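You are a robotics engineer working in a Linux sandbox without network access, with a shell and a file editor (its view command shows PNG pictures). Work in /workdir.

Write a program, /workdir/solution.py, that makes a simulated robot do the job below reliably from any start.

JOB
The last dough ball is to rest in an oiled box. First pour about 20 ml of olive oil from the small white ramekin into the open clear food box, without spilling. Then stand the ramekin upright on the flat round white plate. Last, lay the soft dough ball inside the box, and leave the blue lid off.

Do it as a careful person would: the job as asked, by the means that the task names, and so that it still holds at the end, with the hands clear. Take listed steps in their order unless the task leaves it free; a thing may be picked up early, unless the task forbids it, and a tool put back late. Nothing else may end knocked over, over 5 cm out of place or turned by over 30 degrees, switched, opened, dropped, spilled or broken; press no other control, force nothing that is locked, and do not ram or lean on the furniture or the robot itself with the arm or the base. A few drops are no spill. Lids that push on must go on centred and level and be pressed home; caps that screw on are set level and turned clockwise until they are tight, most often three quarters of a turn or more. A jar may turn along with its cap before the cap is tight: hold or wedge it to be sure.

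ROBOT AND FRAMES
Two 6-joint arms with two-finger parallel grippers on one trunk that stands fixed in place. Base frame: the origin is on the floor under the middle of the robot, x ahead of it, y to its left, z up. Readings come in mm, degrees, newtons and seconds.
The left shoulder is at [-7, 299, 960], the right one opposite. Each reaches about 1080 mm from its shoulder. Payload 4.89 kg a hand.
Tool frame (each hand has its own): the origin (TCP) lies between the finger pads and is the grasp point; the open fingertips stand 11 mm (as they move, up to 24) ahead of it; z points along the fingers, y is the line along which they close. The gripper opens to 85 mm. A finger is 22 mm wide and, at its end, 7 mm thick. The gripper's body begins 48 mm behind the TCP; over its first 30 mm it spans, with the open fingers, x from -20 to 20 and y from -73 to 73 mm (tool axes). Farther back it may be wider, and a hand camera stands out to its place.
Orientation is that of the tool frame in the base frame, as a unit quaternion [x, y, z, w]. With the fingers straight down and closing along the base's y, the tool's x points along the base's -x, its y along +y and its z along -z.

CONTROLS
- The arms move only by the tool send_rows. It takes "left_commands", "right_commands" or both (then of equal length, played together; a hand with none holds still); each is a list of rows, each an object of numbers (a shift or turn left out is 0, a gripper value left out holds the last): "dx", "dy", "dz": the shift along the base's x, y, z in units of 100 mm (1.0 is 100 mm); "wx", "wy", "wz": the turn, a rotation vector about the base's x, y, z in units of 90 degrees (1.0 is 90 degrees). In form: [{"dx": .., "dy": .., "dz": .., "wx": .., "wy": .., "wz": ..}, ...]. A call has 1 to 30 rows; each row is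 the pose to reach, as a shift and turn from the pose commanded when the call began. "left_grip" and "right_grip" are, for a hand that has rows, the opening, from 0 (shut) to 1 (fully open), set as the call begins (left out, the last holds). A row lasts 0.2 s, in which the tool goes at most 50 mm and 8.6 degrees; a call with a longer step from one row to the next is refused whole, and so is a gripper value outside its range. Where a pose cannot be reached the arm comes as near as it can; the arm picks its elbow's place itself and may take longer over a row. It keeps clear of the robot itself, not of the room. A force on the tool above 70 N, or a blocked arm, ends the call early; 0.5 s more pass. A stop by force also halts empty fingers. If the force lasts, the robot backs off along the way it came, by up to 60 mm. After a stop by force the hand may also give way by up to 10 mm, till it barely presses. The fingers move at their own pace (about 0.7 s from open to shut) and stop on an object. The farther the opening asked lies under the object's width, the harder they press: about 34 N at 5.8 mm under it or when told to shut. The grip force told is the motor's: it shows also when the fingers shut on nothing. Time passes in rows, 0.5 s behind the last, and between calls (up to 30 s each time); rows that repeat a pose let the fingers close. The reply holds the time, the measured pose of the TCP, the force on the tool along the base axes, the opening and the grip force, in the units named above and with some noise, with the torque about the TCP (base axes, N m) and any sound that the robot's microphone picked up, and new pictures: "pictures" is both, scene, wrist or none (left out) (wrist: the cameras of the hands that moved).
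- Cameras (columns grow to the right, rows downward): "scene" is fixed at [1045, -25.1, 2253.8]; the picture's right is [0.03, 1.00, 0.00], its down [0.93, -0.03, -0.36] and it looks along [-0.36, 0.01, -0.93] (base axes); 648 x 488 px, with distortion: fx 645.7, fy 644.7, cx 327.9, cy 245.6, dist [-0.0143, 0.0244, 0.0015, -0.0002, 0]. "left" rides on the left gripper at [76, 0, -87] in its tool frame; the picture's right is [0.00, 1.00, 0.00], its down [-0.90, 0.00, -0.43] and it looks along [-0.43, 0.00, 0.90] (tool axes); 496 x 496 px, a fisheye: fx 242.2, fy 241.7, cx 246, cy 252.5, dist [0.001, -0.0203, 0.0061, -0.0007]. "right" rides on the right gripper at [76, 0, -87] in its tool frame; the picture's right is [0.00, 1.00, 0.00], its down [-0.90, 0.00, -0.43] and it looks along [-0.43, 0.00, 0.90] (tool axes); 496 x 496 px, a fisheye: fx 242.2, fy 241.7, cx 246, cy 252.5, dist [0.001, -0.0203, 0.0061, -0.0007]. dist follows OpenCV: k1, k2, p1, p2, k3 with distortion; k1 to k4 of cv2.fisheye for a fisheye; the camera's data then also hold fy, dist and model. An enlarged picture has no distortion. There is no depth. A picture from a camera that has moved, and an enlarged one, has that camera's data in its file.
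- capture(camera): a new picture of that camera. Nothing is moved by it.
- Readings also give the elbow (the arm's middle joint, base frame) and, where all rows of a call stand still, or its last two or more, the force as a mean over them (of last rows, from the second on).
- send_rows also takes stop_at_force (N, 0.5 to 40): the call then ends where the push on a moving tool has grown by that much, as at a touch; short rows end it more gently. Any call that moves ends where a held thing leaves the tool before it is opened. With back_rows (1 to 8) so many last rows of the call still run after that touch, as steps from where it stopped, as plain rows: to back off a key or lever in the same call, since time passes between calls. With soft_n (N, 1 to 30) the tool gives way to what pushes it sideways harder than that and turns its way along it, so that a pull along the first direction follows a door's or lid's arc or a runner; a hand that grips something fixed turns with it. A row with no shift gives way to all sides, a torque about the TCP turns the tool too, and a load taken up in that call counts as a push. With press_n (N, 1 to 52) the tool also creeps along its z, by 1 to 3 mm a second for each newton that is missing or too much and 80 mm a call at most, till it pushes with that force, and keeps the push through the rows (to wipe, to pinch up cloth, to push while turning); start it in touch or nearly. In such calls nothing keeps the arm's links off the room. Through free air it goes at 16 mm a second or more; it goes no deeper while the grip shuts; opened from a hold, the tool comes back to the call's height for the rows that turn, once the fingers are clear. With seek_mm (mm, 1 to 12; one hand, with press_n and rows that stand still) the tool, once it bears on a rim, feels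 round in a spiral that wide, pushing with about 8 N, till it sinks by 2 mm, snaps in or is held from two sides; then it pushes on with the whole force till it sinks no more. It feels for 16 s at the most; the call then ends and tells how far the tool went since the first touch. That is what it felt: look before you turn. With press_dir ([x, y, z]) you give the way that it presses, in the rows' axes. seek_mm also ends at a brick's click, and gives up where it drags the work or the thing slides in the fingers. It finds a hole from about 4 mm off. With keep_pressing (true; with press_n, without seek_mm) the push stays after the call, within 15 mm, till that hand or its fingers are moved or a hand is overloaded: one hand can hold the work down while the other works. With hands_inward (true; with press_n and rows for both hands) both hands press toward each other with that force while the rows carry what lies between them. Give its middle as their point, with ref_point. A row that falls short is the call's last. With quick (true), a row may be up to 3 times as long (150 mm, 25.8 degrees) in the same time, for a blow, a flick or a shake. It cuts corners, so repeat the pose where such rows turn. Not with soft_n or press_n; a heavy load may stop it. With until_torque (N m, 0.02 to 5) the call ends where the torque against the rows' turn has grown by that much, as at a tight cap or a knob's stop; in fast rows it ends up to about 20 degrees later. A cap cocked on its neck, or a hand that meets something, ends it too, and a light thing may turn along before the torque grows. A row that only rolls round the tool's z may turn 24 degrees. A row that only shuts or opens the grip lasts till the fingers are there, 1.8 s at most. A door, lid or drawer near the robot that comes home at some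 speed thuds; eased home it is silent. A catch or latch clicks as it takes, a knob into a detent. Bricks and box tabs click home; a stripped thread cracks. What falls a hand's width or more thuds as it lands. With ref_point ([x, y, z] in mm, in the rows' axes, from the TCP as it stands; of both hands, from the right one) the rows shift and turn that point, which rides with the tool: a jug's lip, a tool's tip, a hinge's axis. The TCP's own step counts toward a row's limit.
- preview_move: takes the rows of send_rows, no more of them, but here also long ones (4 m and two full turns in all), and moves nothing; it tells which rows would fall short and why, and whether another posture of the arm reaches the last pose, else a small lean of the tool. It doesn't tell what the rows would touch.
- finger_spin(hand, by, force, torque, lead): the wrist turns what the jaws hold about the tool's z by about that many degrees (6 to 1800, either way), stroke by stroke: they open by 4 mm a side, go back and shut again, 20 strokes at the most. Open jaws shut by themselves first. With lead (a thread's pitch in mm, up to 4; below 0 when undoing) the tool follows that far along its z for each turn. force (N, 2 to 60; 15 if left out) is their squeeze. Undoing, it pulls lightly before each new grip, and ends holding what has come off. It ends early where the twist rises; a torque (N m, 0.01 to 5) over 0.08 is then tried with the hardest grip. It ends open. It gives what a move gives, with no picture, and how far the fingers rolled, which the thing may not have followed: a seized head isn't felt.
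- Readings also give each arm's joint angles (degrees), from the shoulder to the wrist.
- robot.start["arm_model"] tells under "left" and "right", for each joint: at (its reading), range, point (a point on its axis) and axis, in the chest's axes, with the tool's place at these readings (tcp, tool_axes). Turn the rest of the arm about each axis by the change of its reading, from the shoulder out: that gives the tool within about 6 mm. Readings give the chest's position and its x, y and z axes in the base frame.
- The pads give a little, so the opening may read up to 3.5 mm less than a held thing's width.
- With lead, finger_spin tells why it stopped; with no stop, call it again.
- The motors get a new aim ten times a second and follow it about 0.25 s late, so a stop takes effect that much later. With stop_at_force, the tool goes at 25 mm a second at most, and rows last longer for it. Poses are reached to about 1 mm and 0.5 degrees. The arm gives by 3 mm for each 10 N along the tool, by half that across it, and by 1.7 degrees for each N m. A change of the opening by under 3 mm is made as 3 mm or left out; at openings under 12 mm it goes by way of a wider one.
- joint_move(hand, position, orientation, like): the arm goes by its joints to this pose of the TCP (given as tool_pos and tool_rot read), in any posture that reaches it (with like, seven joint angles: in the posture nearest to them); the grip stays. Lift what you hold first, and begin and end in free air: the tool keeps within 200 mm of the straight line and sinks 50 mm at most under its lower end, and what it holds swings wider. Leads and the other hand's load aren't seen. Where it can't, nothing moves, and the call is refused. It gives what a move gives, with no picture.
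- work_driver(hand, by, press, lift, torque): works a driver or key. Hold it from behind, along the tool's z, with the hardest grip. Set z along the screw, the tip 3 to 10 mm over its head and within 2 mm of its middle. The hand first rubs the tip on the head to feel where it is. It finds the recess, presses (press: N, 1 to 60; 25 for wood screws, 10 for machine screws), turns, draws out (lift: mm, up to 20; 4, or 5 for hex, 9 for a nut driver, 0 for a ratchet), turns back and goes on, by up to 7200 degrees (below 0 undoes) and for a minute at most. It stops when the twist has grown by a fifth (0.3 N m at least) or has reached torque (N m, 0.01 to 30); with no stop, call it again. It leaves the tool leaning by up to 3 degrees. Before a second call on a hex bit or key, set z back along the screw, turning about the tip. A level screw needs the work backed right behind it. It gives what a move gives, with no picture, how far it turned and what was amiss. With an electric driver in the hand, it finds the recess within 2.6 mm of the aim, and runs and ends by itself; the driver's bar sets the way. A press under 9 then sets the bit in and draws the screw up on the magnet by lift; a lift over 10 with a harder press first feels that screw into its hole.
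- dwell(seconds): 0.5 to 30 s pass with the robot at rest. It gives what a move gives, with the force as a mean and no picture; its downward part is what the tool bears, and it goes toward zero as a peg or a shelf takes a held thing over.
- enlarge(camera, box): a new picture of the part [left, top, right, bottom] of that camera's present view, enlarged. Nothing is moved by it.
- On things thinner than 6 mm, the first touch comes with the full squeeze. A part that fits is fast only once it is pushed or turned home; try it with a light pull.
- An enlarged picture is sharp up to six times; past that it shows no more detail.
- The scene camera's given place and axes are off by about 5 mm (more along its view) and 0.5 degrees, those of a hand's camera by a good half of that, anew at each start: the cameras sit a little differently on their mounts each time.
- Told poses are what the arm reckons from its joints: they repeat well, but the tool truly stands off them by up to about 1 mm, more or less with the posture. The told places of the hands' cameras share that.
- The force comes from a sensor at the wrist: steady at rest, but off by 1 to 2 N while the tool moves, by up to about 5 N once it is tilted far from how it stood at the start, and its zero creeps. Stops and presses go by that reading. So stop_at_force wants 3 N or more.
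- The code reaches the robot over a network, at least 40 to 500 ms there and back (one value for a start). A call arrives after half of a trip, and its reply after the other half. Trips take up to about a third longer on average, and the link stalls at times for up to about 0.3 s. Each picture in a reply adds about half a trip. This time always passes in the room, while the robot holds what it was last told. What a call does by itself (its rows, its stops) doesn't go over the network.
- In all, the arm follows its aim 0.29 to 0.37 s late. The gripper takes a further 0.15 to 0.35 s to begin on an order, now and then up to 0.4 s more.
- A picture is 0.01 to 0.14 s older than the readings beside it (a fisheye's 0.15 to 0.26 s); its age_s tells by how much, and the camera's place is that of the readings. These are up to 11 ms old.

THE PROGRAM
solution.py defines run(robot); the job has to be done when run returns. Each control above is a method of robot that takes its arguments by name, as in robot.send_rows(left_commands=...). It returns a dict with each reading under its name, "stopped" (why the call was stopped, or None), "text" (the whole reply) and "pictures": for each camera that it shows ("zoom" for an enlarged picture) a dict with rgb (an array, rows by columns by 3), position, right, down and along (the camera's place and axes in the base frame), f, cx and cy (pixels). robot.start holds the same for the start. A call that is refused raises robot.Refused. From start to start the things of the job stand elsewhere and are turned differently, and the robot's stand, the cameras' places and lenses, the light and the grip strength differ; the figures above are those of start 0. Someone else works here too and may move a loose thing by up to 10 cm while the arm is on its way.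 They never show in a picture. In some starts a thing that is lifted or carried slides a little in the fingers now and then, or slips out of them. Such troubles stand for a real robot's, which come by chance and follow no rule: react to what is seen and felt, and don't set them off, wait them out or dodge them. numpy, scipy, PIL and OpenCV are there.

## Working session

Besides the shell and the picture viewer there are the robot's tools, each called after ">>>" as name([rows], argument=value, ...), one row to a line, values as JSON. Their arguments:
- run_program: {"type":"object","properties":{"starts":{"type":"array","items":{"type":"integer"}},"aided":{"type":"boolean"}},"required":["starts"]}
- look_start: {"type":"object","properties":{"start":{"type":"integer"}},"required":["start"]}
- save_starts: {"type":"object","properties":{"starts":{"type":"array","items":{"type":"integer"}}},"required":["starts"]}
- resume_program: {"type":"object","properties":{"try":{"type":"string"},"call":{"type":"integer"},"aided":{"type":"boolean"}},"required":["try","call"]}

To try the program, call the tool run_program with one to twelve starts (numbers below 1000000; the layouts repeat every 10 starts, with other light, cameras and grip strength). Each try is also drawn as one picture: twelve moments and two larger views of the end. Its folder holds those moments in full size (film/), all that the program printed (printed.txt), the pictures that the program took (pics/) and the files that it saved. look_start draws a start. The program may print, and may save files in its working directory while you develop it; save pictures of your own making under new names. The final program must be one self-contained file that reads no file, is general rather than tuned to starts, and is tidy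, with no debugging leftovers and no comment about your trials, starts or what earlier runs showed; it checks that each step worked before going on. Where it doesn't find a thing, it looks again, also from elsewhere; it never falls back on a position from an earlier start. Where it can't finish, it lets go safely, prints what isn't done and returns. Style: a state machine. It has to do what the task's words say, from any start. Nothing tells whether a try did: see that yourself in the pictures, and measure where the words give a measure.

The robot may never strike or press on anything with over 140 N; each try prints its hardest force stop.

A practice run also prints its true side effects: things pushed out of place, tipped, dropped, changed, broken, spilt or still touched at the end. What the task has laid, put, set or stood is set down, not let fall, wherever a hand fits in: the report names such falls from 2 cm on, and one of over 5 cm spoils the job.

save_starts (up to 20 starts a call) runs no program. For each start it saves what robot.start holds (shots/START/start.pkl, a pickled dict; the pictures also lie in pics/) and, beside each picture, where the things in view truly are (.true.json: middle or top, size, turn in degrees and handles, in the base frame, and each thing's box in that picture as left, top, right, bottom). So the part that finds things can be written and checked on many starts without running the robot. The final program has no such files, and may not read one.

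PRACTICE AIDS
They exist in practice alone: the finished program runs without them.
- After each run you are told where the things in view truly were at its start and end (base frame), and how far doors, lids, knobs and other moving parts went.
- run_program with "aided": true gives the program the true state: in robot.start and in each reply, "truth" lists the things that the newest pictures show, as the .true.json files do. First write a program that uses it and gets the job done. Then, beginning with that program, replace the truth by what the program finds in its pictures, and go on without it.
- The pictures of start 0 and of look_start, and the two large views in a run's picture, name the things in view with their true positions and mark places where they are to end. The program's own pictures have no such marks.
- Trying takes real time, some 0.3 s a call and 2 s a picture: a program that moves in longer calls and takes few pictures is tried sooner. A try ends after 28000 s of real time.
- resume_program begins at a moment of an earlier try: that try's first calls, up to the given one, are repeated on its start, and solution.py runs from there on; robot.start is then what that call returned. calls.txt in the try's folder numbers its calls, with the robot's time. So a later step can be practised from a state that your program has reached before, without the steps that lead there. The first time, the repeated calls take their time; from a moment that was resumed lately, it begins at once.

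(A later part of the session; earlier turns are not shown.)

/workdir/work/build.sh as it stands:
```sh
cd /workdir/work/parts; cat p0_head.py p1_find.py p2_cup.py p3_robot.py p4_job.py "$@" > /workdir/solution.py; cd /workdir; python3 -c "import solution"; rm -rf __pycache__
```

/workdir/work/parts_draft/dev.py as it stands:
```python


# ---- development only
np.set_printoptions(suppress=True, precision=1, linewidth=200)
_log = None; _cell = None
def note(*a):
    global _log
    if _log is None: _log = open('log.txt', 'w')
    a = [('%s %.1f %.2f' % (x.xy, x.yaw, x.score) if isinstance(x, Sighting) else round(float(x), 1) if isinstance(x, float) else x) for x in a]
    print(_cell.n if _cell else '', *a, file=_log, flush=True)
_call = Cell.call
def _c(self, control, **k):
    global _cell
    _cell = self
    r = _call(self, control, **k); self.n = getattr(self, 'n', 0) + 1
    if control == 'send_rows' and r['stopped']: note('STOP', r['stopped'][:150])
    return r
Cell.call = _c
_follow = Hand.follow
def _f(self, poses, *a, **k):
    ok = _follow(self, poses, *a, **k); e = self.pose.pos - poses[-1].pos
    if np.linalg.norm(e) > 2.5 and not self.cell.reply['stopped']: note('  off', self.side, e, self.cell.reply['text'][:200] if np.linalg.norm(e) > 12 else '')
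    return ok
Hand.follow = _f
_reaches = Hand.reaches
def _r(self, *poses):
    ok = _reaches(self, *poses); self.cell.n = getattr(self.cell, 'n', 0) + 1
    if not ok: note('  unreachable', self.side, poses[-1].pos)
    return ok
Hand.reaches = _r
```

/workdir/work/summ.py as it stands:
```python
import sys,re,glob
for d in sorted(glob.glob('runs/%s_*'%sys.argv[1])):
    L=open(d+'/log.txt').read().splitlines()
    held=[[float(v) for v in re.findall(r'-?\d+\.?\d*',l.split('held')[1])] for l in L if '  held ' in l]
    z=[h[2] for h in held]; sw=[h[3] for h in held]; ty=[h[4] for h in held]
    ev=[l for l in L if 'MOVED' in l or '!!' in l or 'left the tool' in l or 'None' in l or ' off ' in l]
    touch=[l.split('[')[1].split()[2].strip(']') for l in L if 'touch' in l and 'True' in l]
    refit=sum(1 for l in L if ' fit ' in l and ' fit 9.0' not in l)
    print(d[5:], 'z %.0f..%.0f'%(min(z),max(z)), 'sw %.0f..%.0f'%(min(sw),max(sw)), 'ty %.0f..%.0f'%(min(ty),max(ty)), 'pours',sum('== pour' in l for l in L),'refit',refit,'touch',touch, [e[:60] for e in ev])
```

>>> run_program(starts=[871203,89,73,87,92,75,81,74])

```text
start 871203: the program ran to its end; ended at 205 s after 146 calls; force stops 0; side effects: none; picture: runs/036_start871203/film.png
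truly, at the start (base frame, mm): oil ramekin middle [736.0, 69.0, 923.0], turned 163.0 degrees; food box middle [686.0, -149.0, 934.0], turned 82.0 degrees; side plate middle [632.0, 326.0, 910.0], turned 87.0 degrees; dough ball middle [935.0, -279.0, 917.0]
truly, at the end (base frame, mm): oil ramekin middle [632.0, 329.0, 929.0], turned 164.0 degrees; food box middle [686.0, -149.0, 934.0], turned 82.0 degrees; side plate middle [632.0, 326.0, 910.0], turned 87.0 degrees; dough ball middle [686.0, -145.0, 924.0]
truly, parts that move: kitchen scale tare button slides from 0 (shut) to 2 (open) mm: -0 at the start, -0 to -0 on the way, -0 at the end
Oil poured: 21.8 of 38.8 ml.
All done.

start 89: the program ran to its end; ended at 282 s after 144 calls; force stops 0; side effects: none; picture: runs/036_start89/film.png
truly, at the start (base frame, mm): oil ramekin middle [676.0, -26.0, 923.0], turned 159.0 degrees; food box middle [609.0, -253.0, 934.0], turned 49.0 degrees; side plate middle [650.0, 180.0, 910.0], turned -90.0 degrees; dough ball middle [885.0, -279.0, 917.0]; lid middle [650.0, -500.0, 918.0], turned -90.0 degrees
truly, at the end (base frame, mm): oil ramekin middle [650.0, 180.0, 929.0], turned 159.0 degrees; food box middle [609.0, -253.0, 934.0], turned 49.0 degrees; side plate middle [650.0, 180.0, 910.0], turned -90.0 degrees; dough ball middle [612.0, -250.0, 920.0]; lid middle [650.0, -500.0, 918.0], turned -90.0 degrees
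truly, parts that move: kitchen scale tare button slides from 0 (shut) to 2 (open) mm: -0 at the start, -0 to -0 on the way, -0 at the end
Oil poured: 20.6 of 38.8 ml.
All done.

start 73: the program ran to its end; ended at 217 s after 146 calls; force stops 0; side effects: none; picture: runs/036_start73/film.png
truly, at the start (base frame, mm): oil ramekin middle [736.0, 69.0, 923.0], turned 163.0 degrees; food box middle [686.0, -149.0, 934.0], turned 82.0 degrees; side plate middle [632.0, 326.0, 910.0], turned 87.0 degrees; dough ball middle [935.0, -279.0, 917.0]
truly, at the end (base frame, mm): oil ramekin middle [632.0, 326.0, 929.0], turned 160.0 degrees; food box middle [688.0, -148.0, 934.0], turned 82.0 degrees; side plate middle [632.0, 326.0, 910.0], turned 87.0 degrees; dough ball middle [690.0, -149.0, 921.0]
truly, parts that move: kitchen scale tare button slides from 0 (shut) to 2 (open) mm: -0 at the start, -0 to -0 on the way, -0 at the end
Oil poured: 20.5 of 37.1 ml.
All done.

start 87: the program ran to its end; ended at 234 s after 143 calls; force stops 0; side effects: none; picture: runs/036_start87/film.png
truly, at the start (base frame, mm): oil ramekin middle [615.0, -43.0, 923.0], turned 78.0 degrees; food box middle [547.0, -254.0, 934.0], turned 10.0 degrees; side plate middle [527.0, 199.0, 910.0], turned 96.0 degrees; dough ball middle [835.0, -279.0, 917.0]; lid middle [600.0, -500.0, 918.0], turned -90.0 degrees
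truly, at the end (base frame, mm): oil ramekin middle [530.0, 200.0, 929.0], turned 73.0 degrees; food box middle [547.0, -254.0, 934.0], turned 10.0 degrees; side plate middle [527.0, 199.0, 910.0], turned 96.0 degrees; dough ball middle [550.0, -254.0, 921.0]; lid middle [600.0, -500.0, 918.0], turned -90.0 degrees; basil sprig middle [720.0, 376.0, 989.0], turned -85.0 degrees; basil sprig middle [753.0, 404.0, 999.0], turned -103.0 degrees; basil sprig middle [762.0, 313.0, 997.0], turned -111.0 degrees
Oil poured: 20.4 of 39.0 ml.
All done.

start 92: the program ran to its end; ended at 217 s after 147 calls; force stops 0; side effects: none; picture: runs/036_start92/film.png
truly, at the start (base frame, mm): oil ramekin middle [666.0, 70.0, 923.0], turned -66.0 degrees; food box middle [653.0, -129.0, 934.0], turned -33.0 degrees; side plate middle [645.0, 308.0, 910.0], turned -90.0 degrees; dough ball middle [935.0, -229.0, 917.0]
truly, at the end (base frame, mm): oil ramekin middle [644.0, 310.0, 929.0], turned -60.0 degrees; food box middle [654.0, -126.0, 934.0], turned -33.0 degrees; side plate middle [645.0, 308.0, 910.0], turned -90.0 degrees; dough ball middle [658.0, -121.0, 923.0]
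truly, parts that move: kitchen scale tare button slides from 0 (shut) to 2 (open) mm: -0 at the start, -0 to -0 on the way, -0 at the end
Oil poured: 20.2 of 39.3 ml.
All done.

start 75: the program ran to its end; ended at 213 s after 145 calls; force stops 0; side effects: none; picture: runs/036_start75/film.png
truly, at the start (base frame, mm): oil ramekin middle [715.0, 61.0, 923.0], turned -57.0 degrees; food box middle [641.0, -173.0, 934.0], turned 168.0 degrees; side plate middle [641.0, 320.0, 910.0], turned 6.0 degrees; dough ball middle [935.0, -179.0, 917.0]
truly, at the end (base frame, mm): oil ramekin middle [640.0, 321.0, 929.0], turned -56.0 degrees; food box middle [641.0, -173.0, 934.0], turned 168.0 degrees; side plate middle [641.0, 320.0, 910.0], turned 6.0 degrees; dough ball middle [645.0, -172.0, 922.0]
truly, parts that move: kitchen scale tare button slides from 0 (shut) to 2 (open) mm: -0 at the start, -0 to -0 on the way, -0 at the end
Oil poured: 21.0 of 38.3 ml.
All done.

start 81: the program ran to its end; ended at 259 s after 143 calls; force stops 0; side effects: none; picture: runs/036_start81/film.png
truly, at the start (base frame, mm): oil ramekin middle [590.0, 100.0, 923.0], turned -90.0 degrees; food box middle [535.0, -72.0, 934.0], turned 77.0 degrees; side plate middle [563.0, 269.0, 910.0], turned -83.0 degrees; dough ball middle [835.0, -179.0, 917.0]; basil sprig middle [762.0, 413.0, 997.0], turned -111.0 degrees
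truly, at the end (base frame, mm): oil ramekin middle [562.0, 270.0, 929.0], turned -85.0 degrees; food box middle [537.0, -71.0, 934.0], turned 77.0 degrees; side plate middle [563.0, 269.0, 910.0], turned -83.0 degrees; dough ball middle [538.0, -65.0, 921.0]; lid middle [600.0, -400.0, 918.0], turned -90.0 degrees; basil sprig middle [720.0, 476.0, 989.0], turned -85.0 degrees; basil sprig middle [762.0, 413.0, 997.0], turned -111.0 degrees; basil sprig middle [753.0, 504.0, 999.0], turned -103.0 degrees
truly, parts that move: kitchen scale tare button slides from 0 (shut) to 2 (open) mm: -0 at the start, -0 to -0 on the way, -0 at the end
Oil poured: 19.5 of 39.5 ml.
All done.

start 74: the program ran to its end; ended at 234 s after 145 calls; force stops 0; side effects: none; picture: runs/036_start74/film.png
truly, at the start (base frame, mm): oil ramekin middle [682.0, 78.0, 923.0], turned 179.0 degrees; food box middle [591.0, -130.0, 934.0], turned -54.0 degrees; side plate middle [580.0, 417.0, 910.0], turned 174.0 degrees; dough ball middle [885.0, -179.0, 917.0]; lid middle [650.0, -400.0, 918.0], turned -90.0 degrees; basil sprig middle [812.0, 413.0, 997.0], turned -111.0 degrees; basil sprig middle [770.0, 476.0, 989.0], turned -85.0 degrees; basil sprig middle [803.0, 504.0, 999.0], turned -103.0 degrees
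truly, at the end (base frame, mm): oil ramekin middle [582.0, 419.0, 929.0], turned 172.0 degrees; food box middle [593.0, -132.0, 934.0], turned -54.0 degrees; side plate middle [580.0, 417.0, 910.0], turned 174.0 degrees; dough ball middle [597.0, -133.0, 920.0]; lid middle [650.0, -400.0, 918.0], turned -90.0 degrees
truly, parts that move: kitchen scale tare button slides from 0 (shut) to 2 (open) mm: -0 at the start, -0 to -0 on the way, -0 at the end
Oil poured: 21.6 of 39.1 ml.
All done.
```

```bash
cd /workdir && python3 work/summ.py 036 2>&1 | cut -c1-220; sh work/build.sh dev.py inject.py
```

```text
036_start73 z -5..-3 sw -1..-0 ty 4..4 pours 1 refit 0 touch ['950.3', '958.4'] []
036_start74 z -5..4 sw -1..1 ty 3..4 pours 1 refit 0 touch ['956.9', '958.7'] []
036_start75 z -3..0 sw -1..0 ty 3..5 pours 1 refit 0 touch ['949.8', '961.1'] []
036_start81 z -3..-2 sw -0..-0 ty 4..5 pours 1 refit 0 touch ['951.7', '960.1'] []
036_start87 z -3..-2 sw -1..-1 ty 4..4 pours 1 refit 0 touch ['949.8', '958.9'] []
036_start871203 z -3..-0 sw -1..0 ty 3..4 pours 1 refit 0 touch ['950.', '964.3'] []
036_start89 z -3..-2 sw -1..-0 ty 3..4 pours 1 refit 0 touch ['950.5', '960.'] ['108 spot dough ball right None']
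036_start92 z -4..3 sw -0..1 ty 3..4 pours 1 refit 0 touch ['956.', '958.4'] ['77 spot plate scene None', '81 spot plate scene None']
```

>>> run_program(starts=[19,10,11,12,13,16,18])

```text
start 19: the program ran to its end; ended at 358 s after 241 calls; force stops 0; side effects: none; picture: runs/037_start19/film.png
truly, at the start (base frame, mm): oil ramekin middle [676.0, -26.0, 923.0], turned 159.0 degrees; food box middle [609.0, -253.0, 934.0], turned 49.0 degrees; side plate middle [650.0, 180.0, 910.0], turned -90.0 degrees; dough ball middle [885.0, -279.0, 917.0]
truly, at the end (base frame, mm): oil ramekin middle [649.0, 181.0, 929.0], turned 162.0 degrees; food box middle [605.0, -249.0, 934.0], turned 50.0 degrees; side plate middle [650.0, 180.0, 910.0], turned -90.0 degrees; dough ball middle [606.0, -244.0, 920.0]; lid middle [650.0, -500.0, 918.0], turned -90.0 degrees
truly, parts that move: kitchen scale tare button slides from 0 (shut) to 2 (open) mm: -0 at the start, -0 to -0 on the way, -0 at the end
scenario 0
Setback: the ramekin is not between the fingers.
Setback: the dough did not come up.
Oil poured: 20.5 of 37.7 ml.
All done.

start 10: the program ran to its end; ended at 376 s after 260 calls; force stops 0; side effects: none; picture: runs/037_start10/film.png
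truly, at the start (base frame, mm): oil ramekin middle [679.0, 12.0, 923.0], turned 70.0 degrees; food box middle [607.0, -184.0, 934.0], turned -2.0 degrees; side plate middle [650.0, 230.0, 910.0], turned -90.0 degrees; dough ball middle [885.0, -229.0, 917.0]; lid middle [650.0, -450.0, 918.0], turned -90.0 degrees
truly, at the end (base frame, mm): oil ramekin middle [652.0, 230.0, 929.0], turned 66.0 degrees; food box middle [609.0, -177.0, 934.0], turned -2.0 degrees; side plate middle [650.0, 230.0, 910.0], turned -90.0 degrees; dough ball middle [616.0, -177.0, 920.0]; lid middle [650.0, -450.0, 918.0], turned -90.0 degrees
truly, parts that move: kitchen scale tare button slides from 0 (shut) to 2 (open) mm: -0 at the start, -0 to -0 on the way, -0 at the end
scenario 1
Setback: injected.
Setback: injected.
Oil poured: 19.6 of 39.7 ml.
All done.

start 11: the program ran to its end; ended at 254 s after 151 calls; force stops 0; side effects: none; picture: runs/037_start11/film.png
truly, at the start (base frame, mm): oil ramekin middle [590.0, 100.0, 923.0], turned -90.0 degrees; food box middle [535.0, -72.0, 934.0], turned 76.0 degrees; side plate middle [563.0, 269.0, 910.0], turned -83.0 degrees; dough ball middle [835.0, -179.0, 917.0]; lid middle [600.0, -400.0, 918.0], turned -90.0 degrees
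truly, at the end (base frame, mm): oil ramekin middle [563.0, 272.0, 929.0], turned -85.0 degrees; food box middle [537.0, -72.0, 934.0], turned 76.0 degrees; side plate middle [563.0, 269.0, 910.0], turned -83.0 degrees; dough ball middle [538.0, -72.0, 921.0]; lid middle [600.0, -400.0, 918.0], turned -90.0 degrees; basil sprig middle [720.0, 476.0, 989.0], turned -85.0 degrees; basil sprig middle [762.0, 413.0, 997.0], turned -111.0 degrees; basil sprig middle [753.0, 504.0, 999.0], turned -103.0 degrees
truly, parts that move: kitchen scale tare button slides from 0 (shut) to 2 (open) mm: -0 at the start, -0 to -0 on the way, -0 at the end
scenario 2
Oil poured: 20.5 of 38.5 ml.
All done.

start 12: the program ran to its end; ended at 259 s after 161 calls; force stops 0; side effects: none; picture: runs/037_start12/film.png
truly, at the start (base frame, mm): oil ramekin middle [666.0, 70.0, 923.0], turned -66.0 degrees; food box middle [653.0, -129.0, 934.0], turned -33.0 degrees; side plate middle [645.0, 308.0, 910.0], turned -90.0 degrees; dough ball middle [935.0, -229.0, 917.0]
truly, at the end (base frame, mm): oil ramekin middle [648.0, 307.0, 929.0], turned -68.0 degrees; food box middle [653.0, -129.0, 934.0], turned -33.0 degrees; side plate middle [645.0, 308.0, 910.0], turned -90.0 degrees; dough ball middle [654.0, -134.0, 922.0]
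scenario 3
Oil poured: 20.6 of 38.7 ml.
All done.

start 13: the program ran to its end; ended at 243 s after 178 calls; force stops 0; side effects: none; picture: runs/037_start13/film.png
truly, at the start (base frame, mm): oil ramekin middle [736.0, 69.0, 923.0], turned 163.0 degrees; food box middle [686.0, -149.0, 934.0], turned 82.0 degrees; side plate middle [632.0, 326.0, 910.0], turned 87.0 degrees; dough ball middle [935.0, -279.0, 917.0]
truly, at the end (base frame, mm): oil ramekin middle [634.0, 327.0, 929.0], turned 165.0 degrees; food box middle [689.0, -147.0, 934.0], turned 82.0 degrees; side plate middle [632.0, 326.0, 910.0], turned 87.0 degrees; dough ball middle [692.0, -146.0, 921.0]
truly, parts that move: kitchen scale tare button slides from 0 (shut) to 2 (open) mm: -0 at the start, -0 to -0 on the way, -0 at the end
scenario 4
Oil poured: 20.0 of 37.3 ml.
All done.

start 16: the program ran to its end; ended at 351 s after 238 calls; force stops 0; side effects: none; picture: runs/037_start16/film.png
truly, at the start (base frame, mm): oil ramekin middle [642.0, -6.0, 923.0], turned 94.0 degrees; food box middle [639.0, -205.0, 934.0], turned 79.0 degrees; side plate middle [607.0, 240.0, 910.0], turned 89.0 degrees; dough ball middle [885.0, -229.0, 917.0]
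truly, at the end (base frame, mm): oil ramekin middle [609.0, 242.0, 929.0], turned 89.0 degrees; food box middle [639.0, -205.0, 934.0], turned 79.0 degrees; side plate middle [607.0, 240.0, 910.0], turned 89.0 degrees; dough ball middle [640.0, -207.0, 920.0]; lid middle [650.0, -450.0, 918.0], turned -90.0 degrees
truly, parts that move: kitchen scale tare button slides from 0 (shut) to 2 (open) mm: -0 at the start, -0 to -0 on the way, -0 at the end
scenario 7
Setback: the food box is out of sight.
Oil poured: 20.7 of 39.6 ml.
All done.

start 18: the program ran to its end; ended at 396 s after 232 calls; force stops 0; side effects: none; picture: runs/037_start18/film.png
truly, at the start (base frame, mm): oil ramekin middle [547.0, 222.0, 923.0], turned -145.0 degrees; food box middle [527.0, -105.0, 934.0], turned -96.0 degrees; side plate middle [524.0, 447.0, 910.0], turned 93.0 degrees; dough ball middle [835.0, -179.0, 917.0]
truly, at the end (base frame, mm): oil ramekin middle [526.0, 449.0, 929.0], turned -149.0 degrees; food box middle [527.0, -105.0, 934.0], turned -96.0 degrees; side plate middle [524.0, 447.0, 910.0], turned 93.0 degrees; dough ball middle [530.0, -104.0, 919.0]; lid middle [600.0, -400.0, 918.0], turned -90.0 degrees; basil sprig middle [720.0, 476.0, 989.0], turned -85.0 degrees; basil sprig middle [762.0, 413.0, 997.0], turned -111.0 degrees; basil sprig middle [753.0, 504.0, 999.0], turned -103.0 degrees
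truly, parts that move: kitchen scale tare button slides from 0 (shut) to 2 (open) mm: -0 at the start, -0 to -0 on the way, -0 at the end
scenario 9
Setback: injected.
Setback: the dough has slipped out of the fingers.
Oil poured: 21.1 of 39.4 ml.
All done.
```

```bash
cd /workdir && cat work/build.sh && sh work/build.sh && wc -l solution.py && grep -n -i -E "inject|dev|debug|truth|open\(|imwrite|np\.save|pickle|trial|start [0-9]" solution.py; awk 'length>118' solution.py | wc -l; python3 -c "import ast;ast.parse(open('/workdir/solution.py').read());print('ok')"
```

```text
cd /workdir/work/parts; cat p0_head.py p1_find.py p2_cup.py p3_robot.py p4_job.py "$@" > /workdir/solution.py; cd /workdir; python3 -c "import solution"; rm -rf __pycache__
1218 solution.py
0
ok
```

```bash
cd /workdir && sed -n 1,420p solution.py
```

```text
"""Oil a food box from a ramekin, stand the ramekin on a plate, lay a dough ball in the box.

Lengths are in mm, angles in degrees and volumes in ml, all in the robot's base frame.
"""
from collections import Counter, namedtuple
from itertools import chain

import cv2
import numpy as np
from scipy import fft, ndimage
from scipy.optimize import least_squares, minimize
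from scipy.spatial.transform import Rotation

OIL_WANTED, OIL_SHORT_AT_MOST = 20.0, 1.5
MOST_VISITS = 8  # of one state

# The table and the things on it.
TABLE_Z = 900.0
TABLE_MIDDLE, TABLE_HALF = (760.0, 0.0), (400.0, 700.0)
BOX_RIM_Z, BOX_FLOOR_Z = TABLE_Z + 68, TABLE_Z + 3
BOX_RIM, BOX_FLOOR = (87.0, 74.7, 22.5), (81.0, 68.2, 21.0)  # half length, half width, corner
PLATE_RADIUS, PLATE_RIM_Z, PLATE_FLOOR_Z = 99.0, TABLE_Z + 20, TABLE_Z + 6
DOUGH_RADIUS, DOUGH_EDGE_Z, DOUGH_TOP_Z = 68.0, TABLE_Z + 17, TABLE_Z + 38
DOUGH_ONCE_PINCHED = (80.0, 55.0, 55.0)
OFF_MIDDLE_AT_MOST = 32.0  # for the ramekin on the plate and for the dough in the box

# The ramekin, with heights counted from the top of its rim.
CUP_HEIGHT, CUP_RADIUS, CUP_WALL_RADIUS = 46.0, 44.5, 41.5
CUP_FLOOR, CUP_BORE, CUP_STEP = -38.0, 38.1, -10.3
POOL_RADIUS = 39.4  # of a plain cylinder that holds as much oil

# Its visible circular edges. `side` is the span of the circle that shows (1 faces the camera, -1 is
# farthest), `bright` and `warm` tell how the picture changes across the edge, going outward.
# The first four show against the ramekin itself, whatever lies behind it.
Edge = namedtuple('Edge', 'radius height rounding side bright warm')
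CUP_EDGES = (
    Edge(41.4, -2.6, -1.5, (0.25, 1.0), 1, 0),     # near rim, inside
    Edge(43.9, -2.9, 0.0, (0.6, 1.0), -1, 0),      # near rim, outside
    Edge(40.0, -1.0, 0.0, (-1.0, -0.15), 1, 0),    # far rim, inside
    Edge(37.9, -9.1, 0.0, (-1.0, -0.15), 1, 0),    # step in the far wall
    Edge(43.0, -1.5, 1.5, (-1.0, 0.45), 0.3, -2),  # far rim, outside
    Edge(38.1, -46.5, 3.0, (0.82, 1.0), 1, -1),    # foot
)

Sighting = namedtuple('Sighting', 'xy yaw score')
Cup = namedtuple('Cup', 'rim axis')

# The robot.
UP = np.array([0.0, 0.0, 1.0])
FINGERS_DOWN = Rotation.from_quat([0, 1, 0, 0])
CAMERA_ON_TOOL = np.array([76.0, 0.0, -87.0])
PIVOT = {'left': np.array([60.0, 420.0]), 'right': np.array([60.0, -420.0])}
FULL_OPENING, ROW_TIME = 85.0, 0.2
PARK = {'left': (400.0, 380.0, 1260.0), 'right': (400.0, -380.0, 1260.0)}
CRUISE_Z = TABLE_Z + 190

# Looking: stations are (heading of the line of sight, its slant off the vertical, distance).
MOVED_AT_MOST, UNMOVED = 115.0, 11.0
TOP_VIEWS = ((0, 10, 320), (30, 25, 330), (-30, 30, 380))
CUP_VIEWS = ((45, 12, 260), (0, 20, 260), (-30, 30, 260))
DOUGH_VIEWS = ((10, 35, 330), (30, 45, 380), (0, 55, 460))
SIDE_VIEWS = {'right': ((80, 33, 480), (55, 42, 520), (100, 45, 520)),
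              'left': ((-70, 36, 480), (-55, 42, 520), (-100, 45, 520))}

# The ramekin is pinched by its wall from above and tipped away from the fingers.
CUP_OPENING, WALL_OPENINGS = 26.0, (3.0, 11.0)
SLIDE_AT_MOST, SWING_AT_MOST = 10.0, 14.0
CUP_AS_GRIPPED = Cup(np.array([0.0, CUP_WALL_RADIUS, 0.0]), np.array([0.0, 0.061, -0.998]))
LIP_HEADING, LIP_RADIUS, LIP_HEIGHT = 135.0, 39.6, 37.3
LEVEL_REACH, REACH_PER_DEGREE = 740.0, 4.5  # of the lip, when it is tipped toward the shoulder
CARRY_Z, GAUGE_TILT = BOX_RIM_Z + 27 + CUP_HEIGHT, 27.0

# The dough is wider than the gripper, so a fold is pinched up in its middle.
PINCH_OPEN, PINCH_GAP, PINCH_Z, RELEASE_OPEN = 80.0, 6.0, TABLE_Z + 16, 60.0
LEANS = (0.0, 8.0, 15.0, 22.0, 30.0)
DOUGH_CARRY_Z, DOUGH_SKEW = TABLE_Z + 165, 28.0
DOUGH_WEIGHS_AT_LEAST, LAY_FORCE = 1.3, 5.0  # newtons


def turn(axis, angle):
    return Rotation.from_rotvec(np.asarray(axis, float) * angle, degrees=True)


def unit(v):
    return v / np.linalg.norm(v, axis=-1, keepdims=True)


def heading(angle):
    a = np.radians(angle)
    return np.stack([np.cos(a), np.sin(a), 0 * a], -1)


def bearing(v):
    return float(np.degrees(np.arctan2(v[1], v[0])))


def at_height(xy, z):
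    xy = np.asarray(xy, float)[..., :2]
    return np.concatenate([xy, np.full(xy.shape[:-1] + (1,), float(z))], -1)


def gap(a, b):
    return float(np.linalg.norm(np.asarray(a)[:2] - np.asarray(b)[:2]))


def angle_between(a, b):
    return float(np.degrees(np.arccos(np.clip(a @ b, -1, 1))))


def ring(axis, count):
    """Unit vectors all round an axis."""
    first = unit(np.cross(axis, np.eye(3)[np.argmin(np.abs(axis))]))
    angle = np.linspace(0, 2 * np.pi, count, endpoint=False)[:, None]
    return np.cos(angle) * first + np.sin(angle) * np.cross(axis, first)


def blur(image, sigma):
    return cv2.GaussianBlur(image, (0, 0), sigma)


def soft(value, knee):
    """Squashes a response into -1..1, so that faint and strong edges count nearly alike."""
    return value / np.hypot(value, knee)


def sample(image, pixels):
    return ndimage.map_coordinates(image, [pixels[..., 1], pixels[..., 0]], order=1, mode='nearest')


# ---------------------------------------------------------------- pictures

class View:
    """A picture together with its camera's geometry."""

    def __init__(self, picture):
        self.rgb = picture['rgb'].astype(np.float32)
        self.log = np.log(self.rgb + 4)
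        self.size = np.array(self.rgb.shape[1::-1])
        self.origin = np.array(picture['position'], float)
        self.axes = np.array([picture[k] for k in ('right', 'down', 'along')], float)
        self.focal = np.array([picture['f'], picture.get('fy', picture['f'])])
        self.centre = np.array([picture['cx'], picture['cy']])
        self.dist = picture.get('dist')
        self.fisheye = picture.get('model') == 'fisheye'

    def project(self, points):
        x, y, z = np.moveaxis((points - self.origin) @ self.axes.T, -1, 0)
        k = self.dist
        if self.fisheye:
            r = np.hypot(x, y) + 1e-9
            t = np.arctan2(r, z)
            scale = t * np.polyval([k[3], k[2], k[1], k[0], 1], t * t) / r
            u, v = x * scale, y * scale
        else:
            z = np.maximum(z, 1e-3)
            u, v = x / z, y / z
            if k is not None:
                r2 = np.minimum(u * u + v * v, 1.5)
                scale = np.polyval([k[4], k[1], k[0], 1], r2)
                u, v = (u * scale + 2 * k[2] * u * v + k[3] * (r2 + 2 * u * u),
                        v * scale + 2 * k[3] * u * v + k[2] * (r2 + 2 * v * v))
        return self.centre + self.focal * np.stack([u, v], -1)

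    def shows(self, pixels):
        inside = ((pixels >= 1) & (pixels <= self.size - 2)).all(-1)
        if self.fisheye:
            inside &= np.linalg.norm(pixels - self.centre, axis=-1) < 0.52 * self.size[0]
        return inside

    def rays(self, pixels):
        """Lines of sight through pixels of a picture without distortion."""
        return unit(at_height((pixels - self.centre) / self.focal, 1) @ self.axes)


# ---------------------------------------------------------------- finding things on the table

class Map:
    """A view redrawn on a level plane round `middle`; rows run along x and columns along y."""

    def __init__(self, view, z, middle, half, cell):
        self.cell = cell
        half = np.broadcast_to(half, 2)
        axes = [m + np.arange(-h, h + cell / 2, cell) for m, h in zip(middle, half)]
        self.xy = np.stack(np.meshgrid(*axes, indexing='ij'), -1)
        pixels = view.project(at_height(self.xy, z)).astype(np.float32)
        step = np.median(np.linalg.norm(np.diff(pixels, axis=0), axis=-1))
        self.log = cv2.remap(blur(view.log, max(0.4 * step, 0.5)), pixels, None, cv2.INTER_LINEAR,
                             borderMode=cv2.BORDER_REPLICATE)
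        self.seen = view.shows(pixels).astype(np.float32)
        self.red, self.blue = self.log[..., 0], self.log[..., 2]
        self.yellow = self.log[..., :2].mean(-1) - self.blue

    def slope(self, image, sigma, knee):
        """Squashed gradient, as two fields."""
        gx, gy = np.gradient(blur(image, sigma / self.cell), self.cell)
        scale = self.seen / np.sqrt(gx * gx + gy * gy + knee * knee)
        return [gx * scale, gy * scale]

    def ridge(self, image, sigma, knee):
        """Squashed curvature, as three fields; bright lines count as positive."""
        gx, gy = np.gradient(blur(image, sigma / self.cell), self.cell)
        (xx, xy), yy = np.gradient(gx, self.cell), np.gradient(gy, self.cell, axis=1)
        scale = -self.seen / np.sqrt(xx * xx + 2 * xy * xy + yy * yy + knee * knee)
        return [xx * scale, xy * scale, yy * scale]

    def grain(self, image, knee):
        """Squashed direction of the sharp edges, as two fields in which both signs count alike."""
        gx, gy = np.gradient(blur(image, 1 / self.cell) - blur(image, 4 / self.cell), self.cell)
        xx, xy, yy = (blur(product, 2 / self.cell) for product in (gx * gx, gx * gy, gy * gy))
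        scale = self.seen / (xx + yy + knee * knee)
        return [(xx - yy) * scale, 2 * xy * scale]

    def at(self, image, xy):
        return sample(image, (xy - self.xy[0, 0])[..., ::-1] / self.cell)

    def disc(self, image, xy, inner, outer):
        reach = np.linalg.norm(self.xy - xy, axis=-1)
        return image[(reach >= inner) & (reach <= outer)]


def rounded_outline(shape, yaw, count=120):
    """Points and outward normals of a rounded rectangle (or a circle) about the origin."""
    length, width, corner = shape
    normals = heading(np.arange(4)[:, None] * 90 + np.linspace(0, 90, 16))[..., :2]
    hubs = np.array([[1, 1], [-1, 1], [-1, -1], [1, -1]]) * [length - corner, width - corner]
    table = np.concatenate([hubs[:, None] + corner * normals, normals], -1).reshape(-1, 4)
    table = np.concatenate([table, table[:1]])
    way = np.r_[0, np.cumsum(np.linalg.norm(np.diff(table[:, :2], axis=0), axis=1) + 1e-6)]
    even = np.linspace(0, way[-1], count, endpoint=False)
    table = np.stack([np.interp(even, way, column) for column in table.T], -1)
    spin = turn(UP, yaw).as_matrix()[:2, :2]
    return table[:, :2] @ spin.T, table[:, 2:] @ spin.T


def step_terms(shape, yaw, weight=1.0):
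    """Places and weights on the two slope fields for an outline that is brighter inside."""
    points, normals = rounded_outline(shape, yaw)
    return [(points, -weight * n / len(points)) for n in normals.T]


def line_terms(shape, yaw, weight=1.0):
    """Places and weights on the three ridge fields for an outline drawn as a bright line."""
    points, normals = rounded_outline(shape, yaw)
    nx, ny = normals.T
    return [(points, weight * w / len(points)) for w in (nx * nx, 2 * nx * ny, ny * ny)]


def edge_terms(shape, yaw, weight=1.0):
    """Places and weights on the two grain fields for an outline of any contrast."""
    points, normals = rounded_outline(shape, yaw)
    nx, ny = normals.T
    return [(points, weight * w / len(points)) for w in (nx * nx - ny * ny, 2 * nx * ny)]


def match(plane, fields, terms_at, yaws, near, reach, count=4, allowed=True):
    """The best places of a template within `reach` of `near`, best first."""
    shape = [fft.next_fast_len(n + int(120 / plane.cell), real=True) for n in fields[0].shape]
    spectra = [fft.rfft2(field.astype(np.float32), shape) for field in fields]
    scores = []
    for yaw in yaws:
        total = 0
        for spectrum, (points, weights) in zip(spectra, terms_at(yaw)):
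            kernel = np.zeros(shape, np.float32)
            np.add.at(kernel, tuple(np.round(-points / plane.cell).astype(int).T), weights)
            total = total + spectrum * fft.rfft2(kernel)
        scores.append(fft.irfft2(total, shape)[:fields[0].shape[0], :fields[0].shape[1]])
    best, which = np.max(scores, 0), np.argmax(scores, 0)
    best[~((np.linalg.norm(plane.xy - near, axis=-1) <= reach) & allowed)] = -1

    def misfit(p):
        return -sum(plane.at(field, p[:2] + points) @ weights
                    for field, (points, weights) in zip(fields, terms_at(p[2])))

    found = []
    while len(found) < count and best.max() > -1:
        cell = np.unravel_index(best.argmax(), best.shape)
        start = np.r_[plane.xy[cell], yaws[which[cell]]]
        fit = minimize(misfit, start, method='Nelder-Mead', bounds=list(zip(start - 12, start + 12)), options={
            'initial_simplex': start + np.vstack([np.zeros(3), 1.5 * np.eye(3)]),
            'xatol': 0.1, 'fatol': 1e-3, 'maxfev': 120})
        found.append(Sighting(fit.x[:2], float(fit.x[2]), float(-fit.fun)))
        best[np.linalg.norm(plane.xy - start[:2], axis=-1) < 40] = -1
    return sorted(found, key=lambda sighting: -sighting.score)


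def search_map(view, z, near, reach, size, cell):
    """A map that covers a thing of radius `size` anywhere within reach of `near`."""
    return Map(view, z, near, np.minimum(reach + size + 10, TABLE_HALF), cell)


def find_box(view, near, reach):
    """The clear box: faint edges along its rim and its floor, light or dark, and nothing blue."""
    rim, floor = (search_map(view, z, near, reach, 115, 2.0) for z in (BOX_RIM_Z, BOX_FLOOR_Z))
    fields = rim.grain(rim.red, 0.001) + floor.grain(floor.red, 0.001)

    def terms_at(yaw):
        return edge_terms(BOX_RIM, yaw, 0.6) + edge_terms(BOX_FLOOR, yaw, 0.4)

    on_table = ndimage.maximum_filter(blur(floor.log.min(-1), 6), 25) > np.percentile(floor.log.min(-1), 90) - 0.4
    for found in match(rim, fields, terms_at, np.arange(0, 180, 3.0), near, reach, allowed=on_table):
        if abs(np.median(floor.disc(floor.yellow, found.xy, 0, 70))) < 0.35:
            yield found


def find_plate(view, near, reach):
    """The plate: a disc of its size that is brighter than what lies round it."""
    plane = search_map(view, PLATE_RIM_Z, near, reach, PLATE_RADIUS, 2.0)
    fields = plane.slope(plane.red, 2.5, 0.002)
    yield from match(plane, fields, lambda yaw: step_terms([PLATE_RADIUS] * 3, 0), [0.0], near, reach)


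def find_dough(view, near, reach):
    """The dough: a round or oval patch of its size that is yellower than what lies round it."""
    plane = search_map(view, DOUGH_EDGE_Z, near, reach, DOUGH_RADIUS + 20, 2.0)
    fields = plane.slope(plane.yellow + 0.3 * plane.red, 6.0, 0.003)
    balls = match(plane, fields, lambda yaw: step_terms([DOUGH_RADIUS] * 3, 0), [0.0], near, reach, 2)
    ovals = match(plane, fields, lambda yaw: step_terms(DOUGH_ONCE_PINCHED, yaw),
                  np.arange(0, 180, 15.0), near, reach, 2)
    yield from sorted(balls + ovals, key=lambda sighting: -sighting.score)


def find_cup(view, near, reach):
    """The upright ramekin: a bright ring round a dark, greenish disc of oil."""
    rim, oil = (search_map(view, TABLE_Z + z, near, reach, CUP_RADIUS + 20, 1.0 if reach < 200 else 2.0)
                for z in (CUP_HEIGHT, CUP_HEIGHT + CUP_FLOOR + 7))
    fields = rim.ridge(rim.red, 2.0, 0.002) + rim.slope(rim.blue, 2.0, 0.02) + oil.slope(oil.blue, 2.0, 0.02)
    terms = (line_terms([CUP_WALL_RADIUS + 0.5] * 3, 0, 0.4)
             + step_terms([LIP_RADIUS] * 3, 0, -0.35) + step_terms([CUP_BORE] * 3, 0, -0.35))
    green = rim.log[..., 1] - rim.blue
    for found in match(rim, fields, lambda yaw: terms, [0.0], near, reach, 8):
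        if np.percentile(rim.disc(green, found.xy, 0, 36), 80) - np.median(rim.disc(green, found.xy, 40, 44)) > 0.05:
            yield found


# ---------------------------------------------------------------- the ramekin close up

def edge_outline(view, cup, edge, spokes):
    """Pixels and outward image normals of one of the ramekin's edges, as the camera sees it."""
    spokes = unit(spokes - np.outer(spokes @ cup.axis, cup.axis))
    core = cup.rim + edge.height * cup.axis + edge.radius * spokes
    across = unit(np.cross(np.cross(cup.axis, spokes), core - view.origin))
    across *= np.sign((across * spokes).sum(1, keepdims=True))
    points = core + edge.rounding * across
    pixels = view.project(points)
    return pixels, unit(view.project(points + across) - pixels)


def off_gripper(view):
    """Mask of the pixels that don't show the dark gripper."""
    bright = blur(view.rgb.max(-1), 1.0)
    dark = ndimage.binary_opening(bright < 0.33 * np.percentile(bright, 90), iterations=3)
    return ~ndimage.binary_dilation(dark, iterations=4)


class CupFit:
    """Fits the pose of the ramekin between the fingers to its edges in the hand camera's picture."""

    def __init__(self, view, guess, fingers):
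        self.view, self.guess = view, guess
        self.clear = off_gripper(view).astype(np.float32)
        green = view.log[..., 1] - view.log[..., 2]
        warm = view.log[..., 0] - view.log[..., 2]
        dry = blur(cv2.dilate(green, np.ones((7, 7))), 2) < np.median(green) + 0.2
        self.slopes = {sigma: [np.gradient(blur(view.log.mean(-1), sigma))[::-1],
                               [g * dry for g in np.gradient(blur(warm, sigma + 0.5))[::-1]]]
                       for sigma in (1.2, 3.0)}
        spokes = ring(guess.axis, 150)
        spokes = spokes[spokes @ unit(fingers - guess.rim) < 0.75]
        sight = view.origin - guess.rim
        side = spokes @ unit(sight - (sight @ guess.axis) * guess.axis)
        self.spokes = [spokes[(side >= edge.side[0]) & (side <= edge.side[1])] for edge in CUP_EDGES]
        self.tilts = ring(guess.axis, 4)[:2]

    def cup(self, x):
        return Cup(self.guess.rim + x[:3], turn(x[3:] @ self.tilts, 1).apply(self.guess.axis))

    def outlines(self, x):
        cup = self.cup(x)
        return [edge_outline(self.view, cup, *part) for part in zip(CUP_EDGES, self.spokes)]

    def strength(self, edge, pixels, normals, sigma=1.2):
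        value = sum(weight * (sample(gx, pixels) * normals[..., 0] + sample(gy, pixels) * normals[..., 1])
                    for weight, (gx, gy) in zip((edge.bright, edge.warm), self.slopes[sigma]) if weight)
        return value * sample(self.clear, pixels) * self.view.shows(pixels)

    def support(self, x):
        """For each edge, how well the picture bears it out, from -1 to 1."""
        return np.array([soft(self.strength(edge, *line), 0.01).sum()
                         / max(sample(self.clear, line[0]).sum(), 12)
                         for edge, line in zip(CUP_EDGES, self.outlines(x))])

    def rough_poses(self, span, count=5):
        """Good poses within `span` mm and degrees of the guess, from an evolving swarm."""
        steps = [self.outlines(step) for step in np.eye(5)]
        probes = []
        for i, (pixels, normals) in enumerate(self.outlines(np.zeros(5))):
            pick = np.linspace(0, len(pixels) - 1, 14).astype(int)
            rates = np.stack([step[i][0] - pixels for step in steps], -1)
            probes.append((CUP_EDGES[i], pixels[pick], normals[pick], rates[pick]))
        random = np.random.default_rng(0)
        poses = random.uniform(-span, span, (24000, 5))
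        for keep, spread in ((600, 1.0), (300, 0.5), (300, 0.0)):
            total = sum(soft(self.strength(edge, pixels + np.einsum('pij,nj->npi', rates, poses),
                                           normals, 3.0), 0.005).sum(1)
                        for edge, pixels, normals, rates in probes)
            best = poses[np.argsort(-total)[:keep]]
            poses = np.concatenate([best + random.normal(0, spread, best.shape) * min(i, 1) for i in range(16)])
        chosen = []
        for pose in best:
            if all(np.linalg.norm(pose - other) > 3 for other in chosen):
                chosen.append(pose)
        return chosen[:count]

    def marks(self, x, reach):
        """The strongest edge pixel within reach of each outline point, and whether it counts."""
        offsets = np.arange(-reach, reach + 0.1, 0.5)
        seen, counts = [], []
        for edge, (pixels, normals) in zip(CUP_EDGES, self.outlines(x)):
            lines = pixels[:, None] + offsets[:, None] * normals[:, None]
            value = self.strength(edge, lines, normals[:, None]) * (1 - 0.5 * (offsets / reach) ** 2)
```

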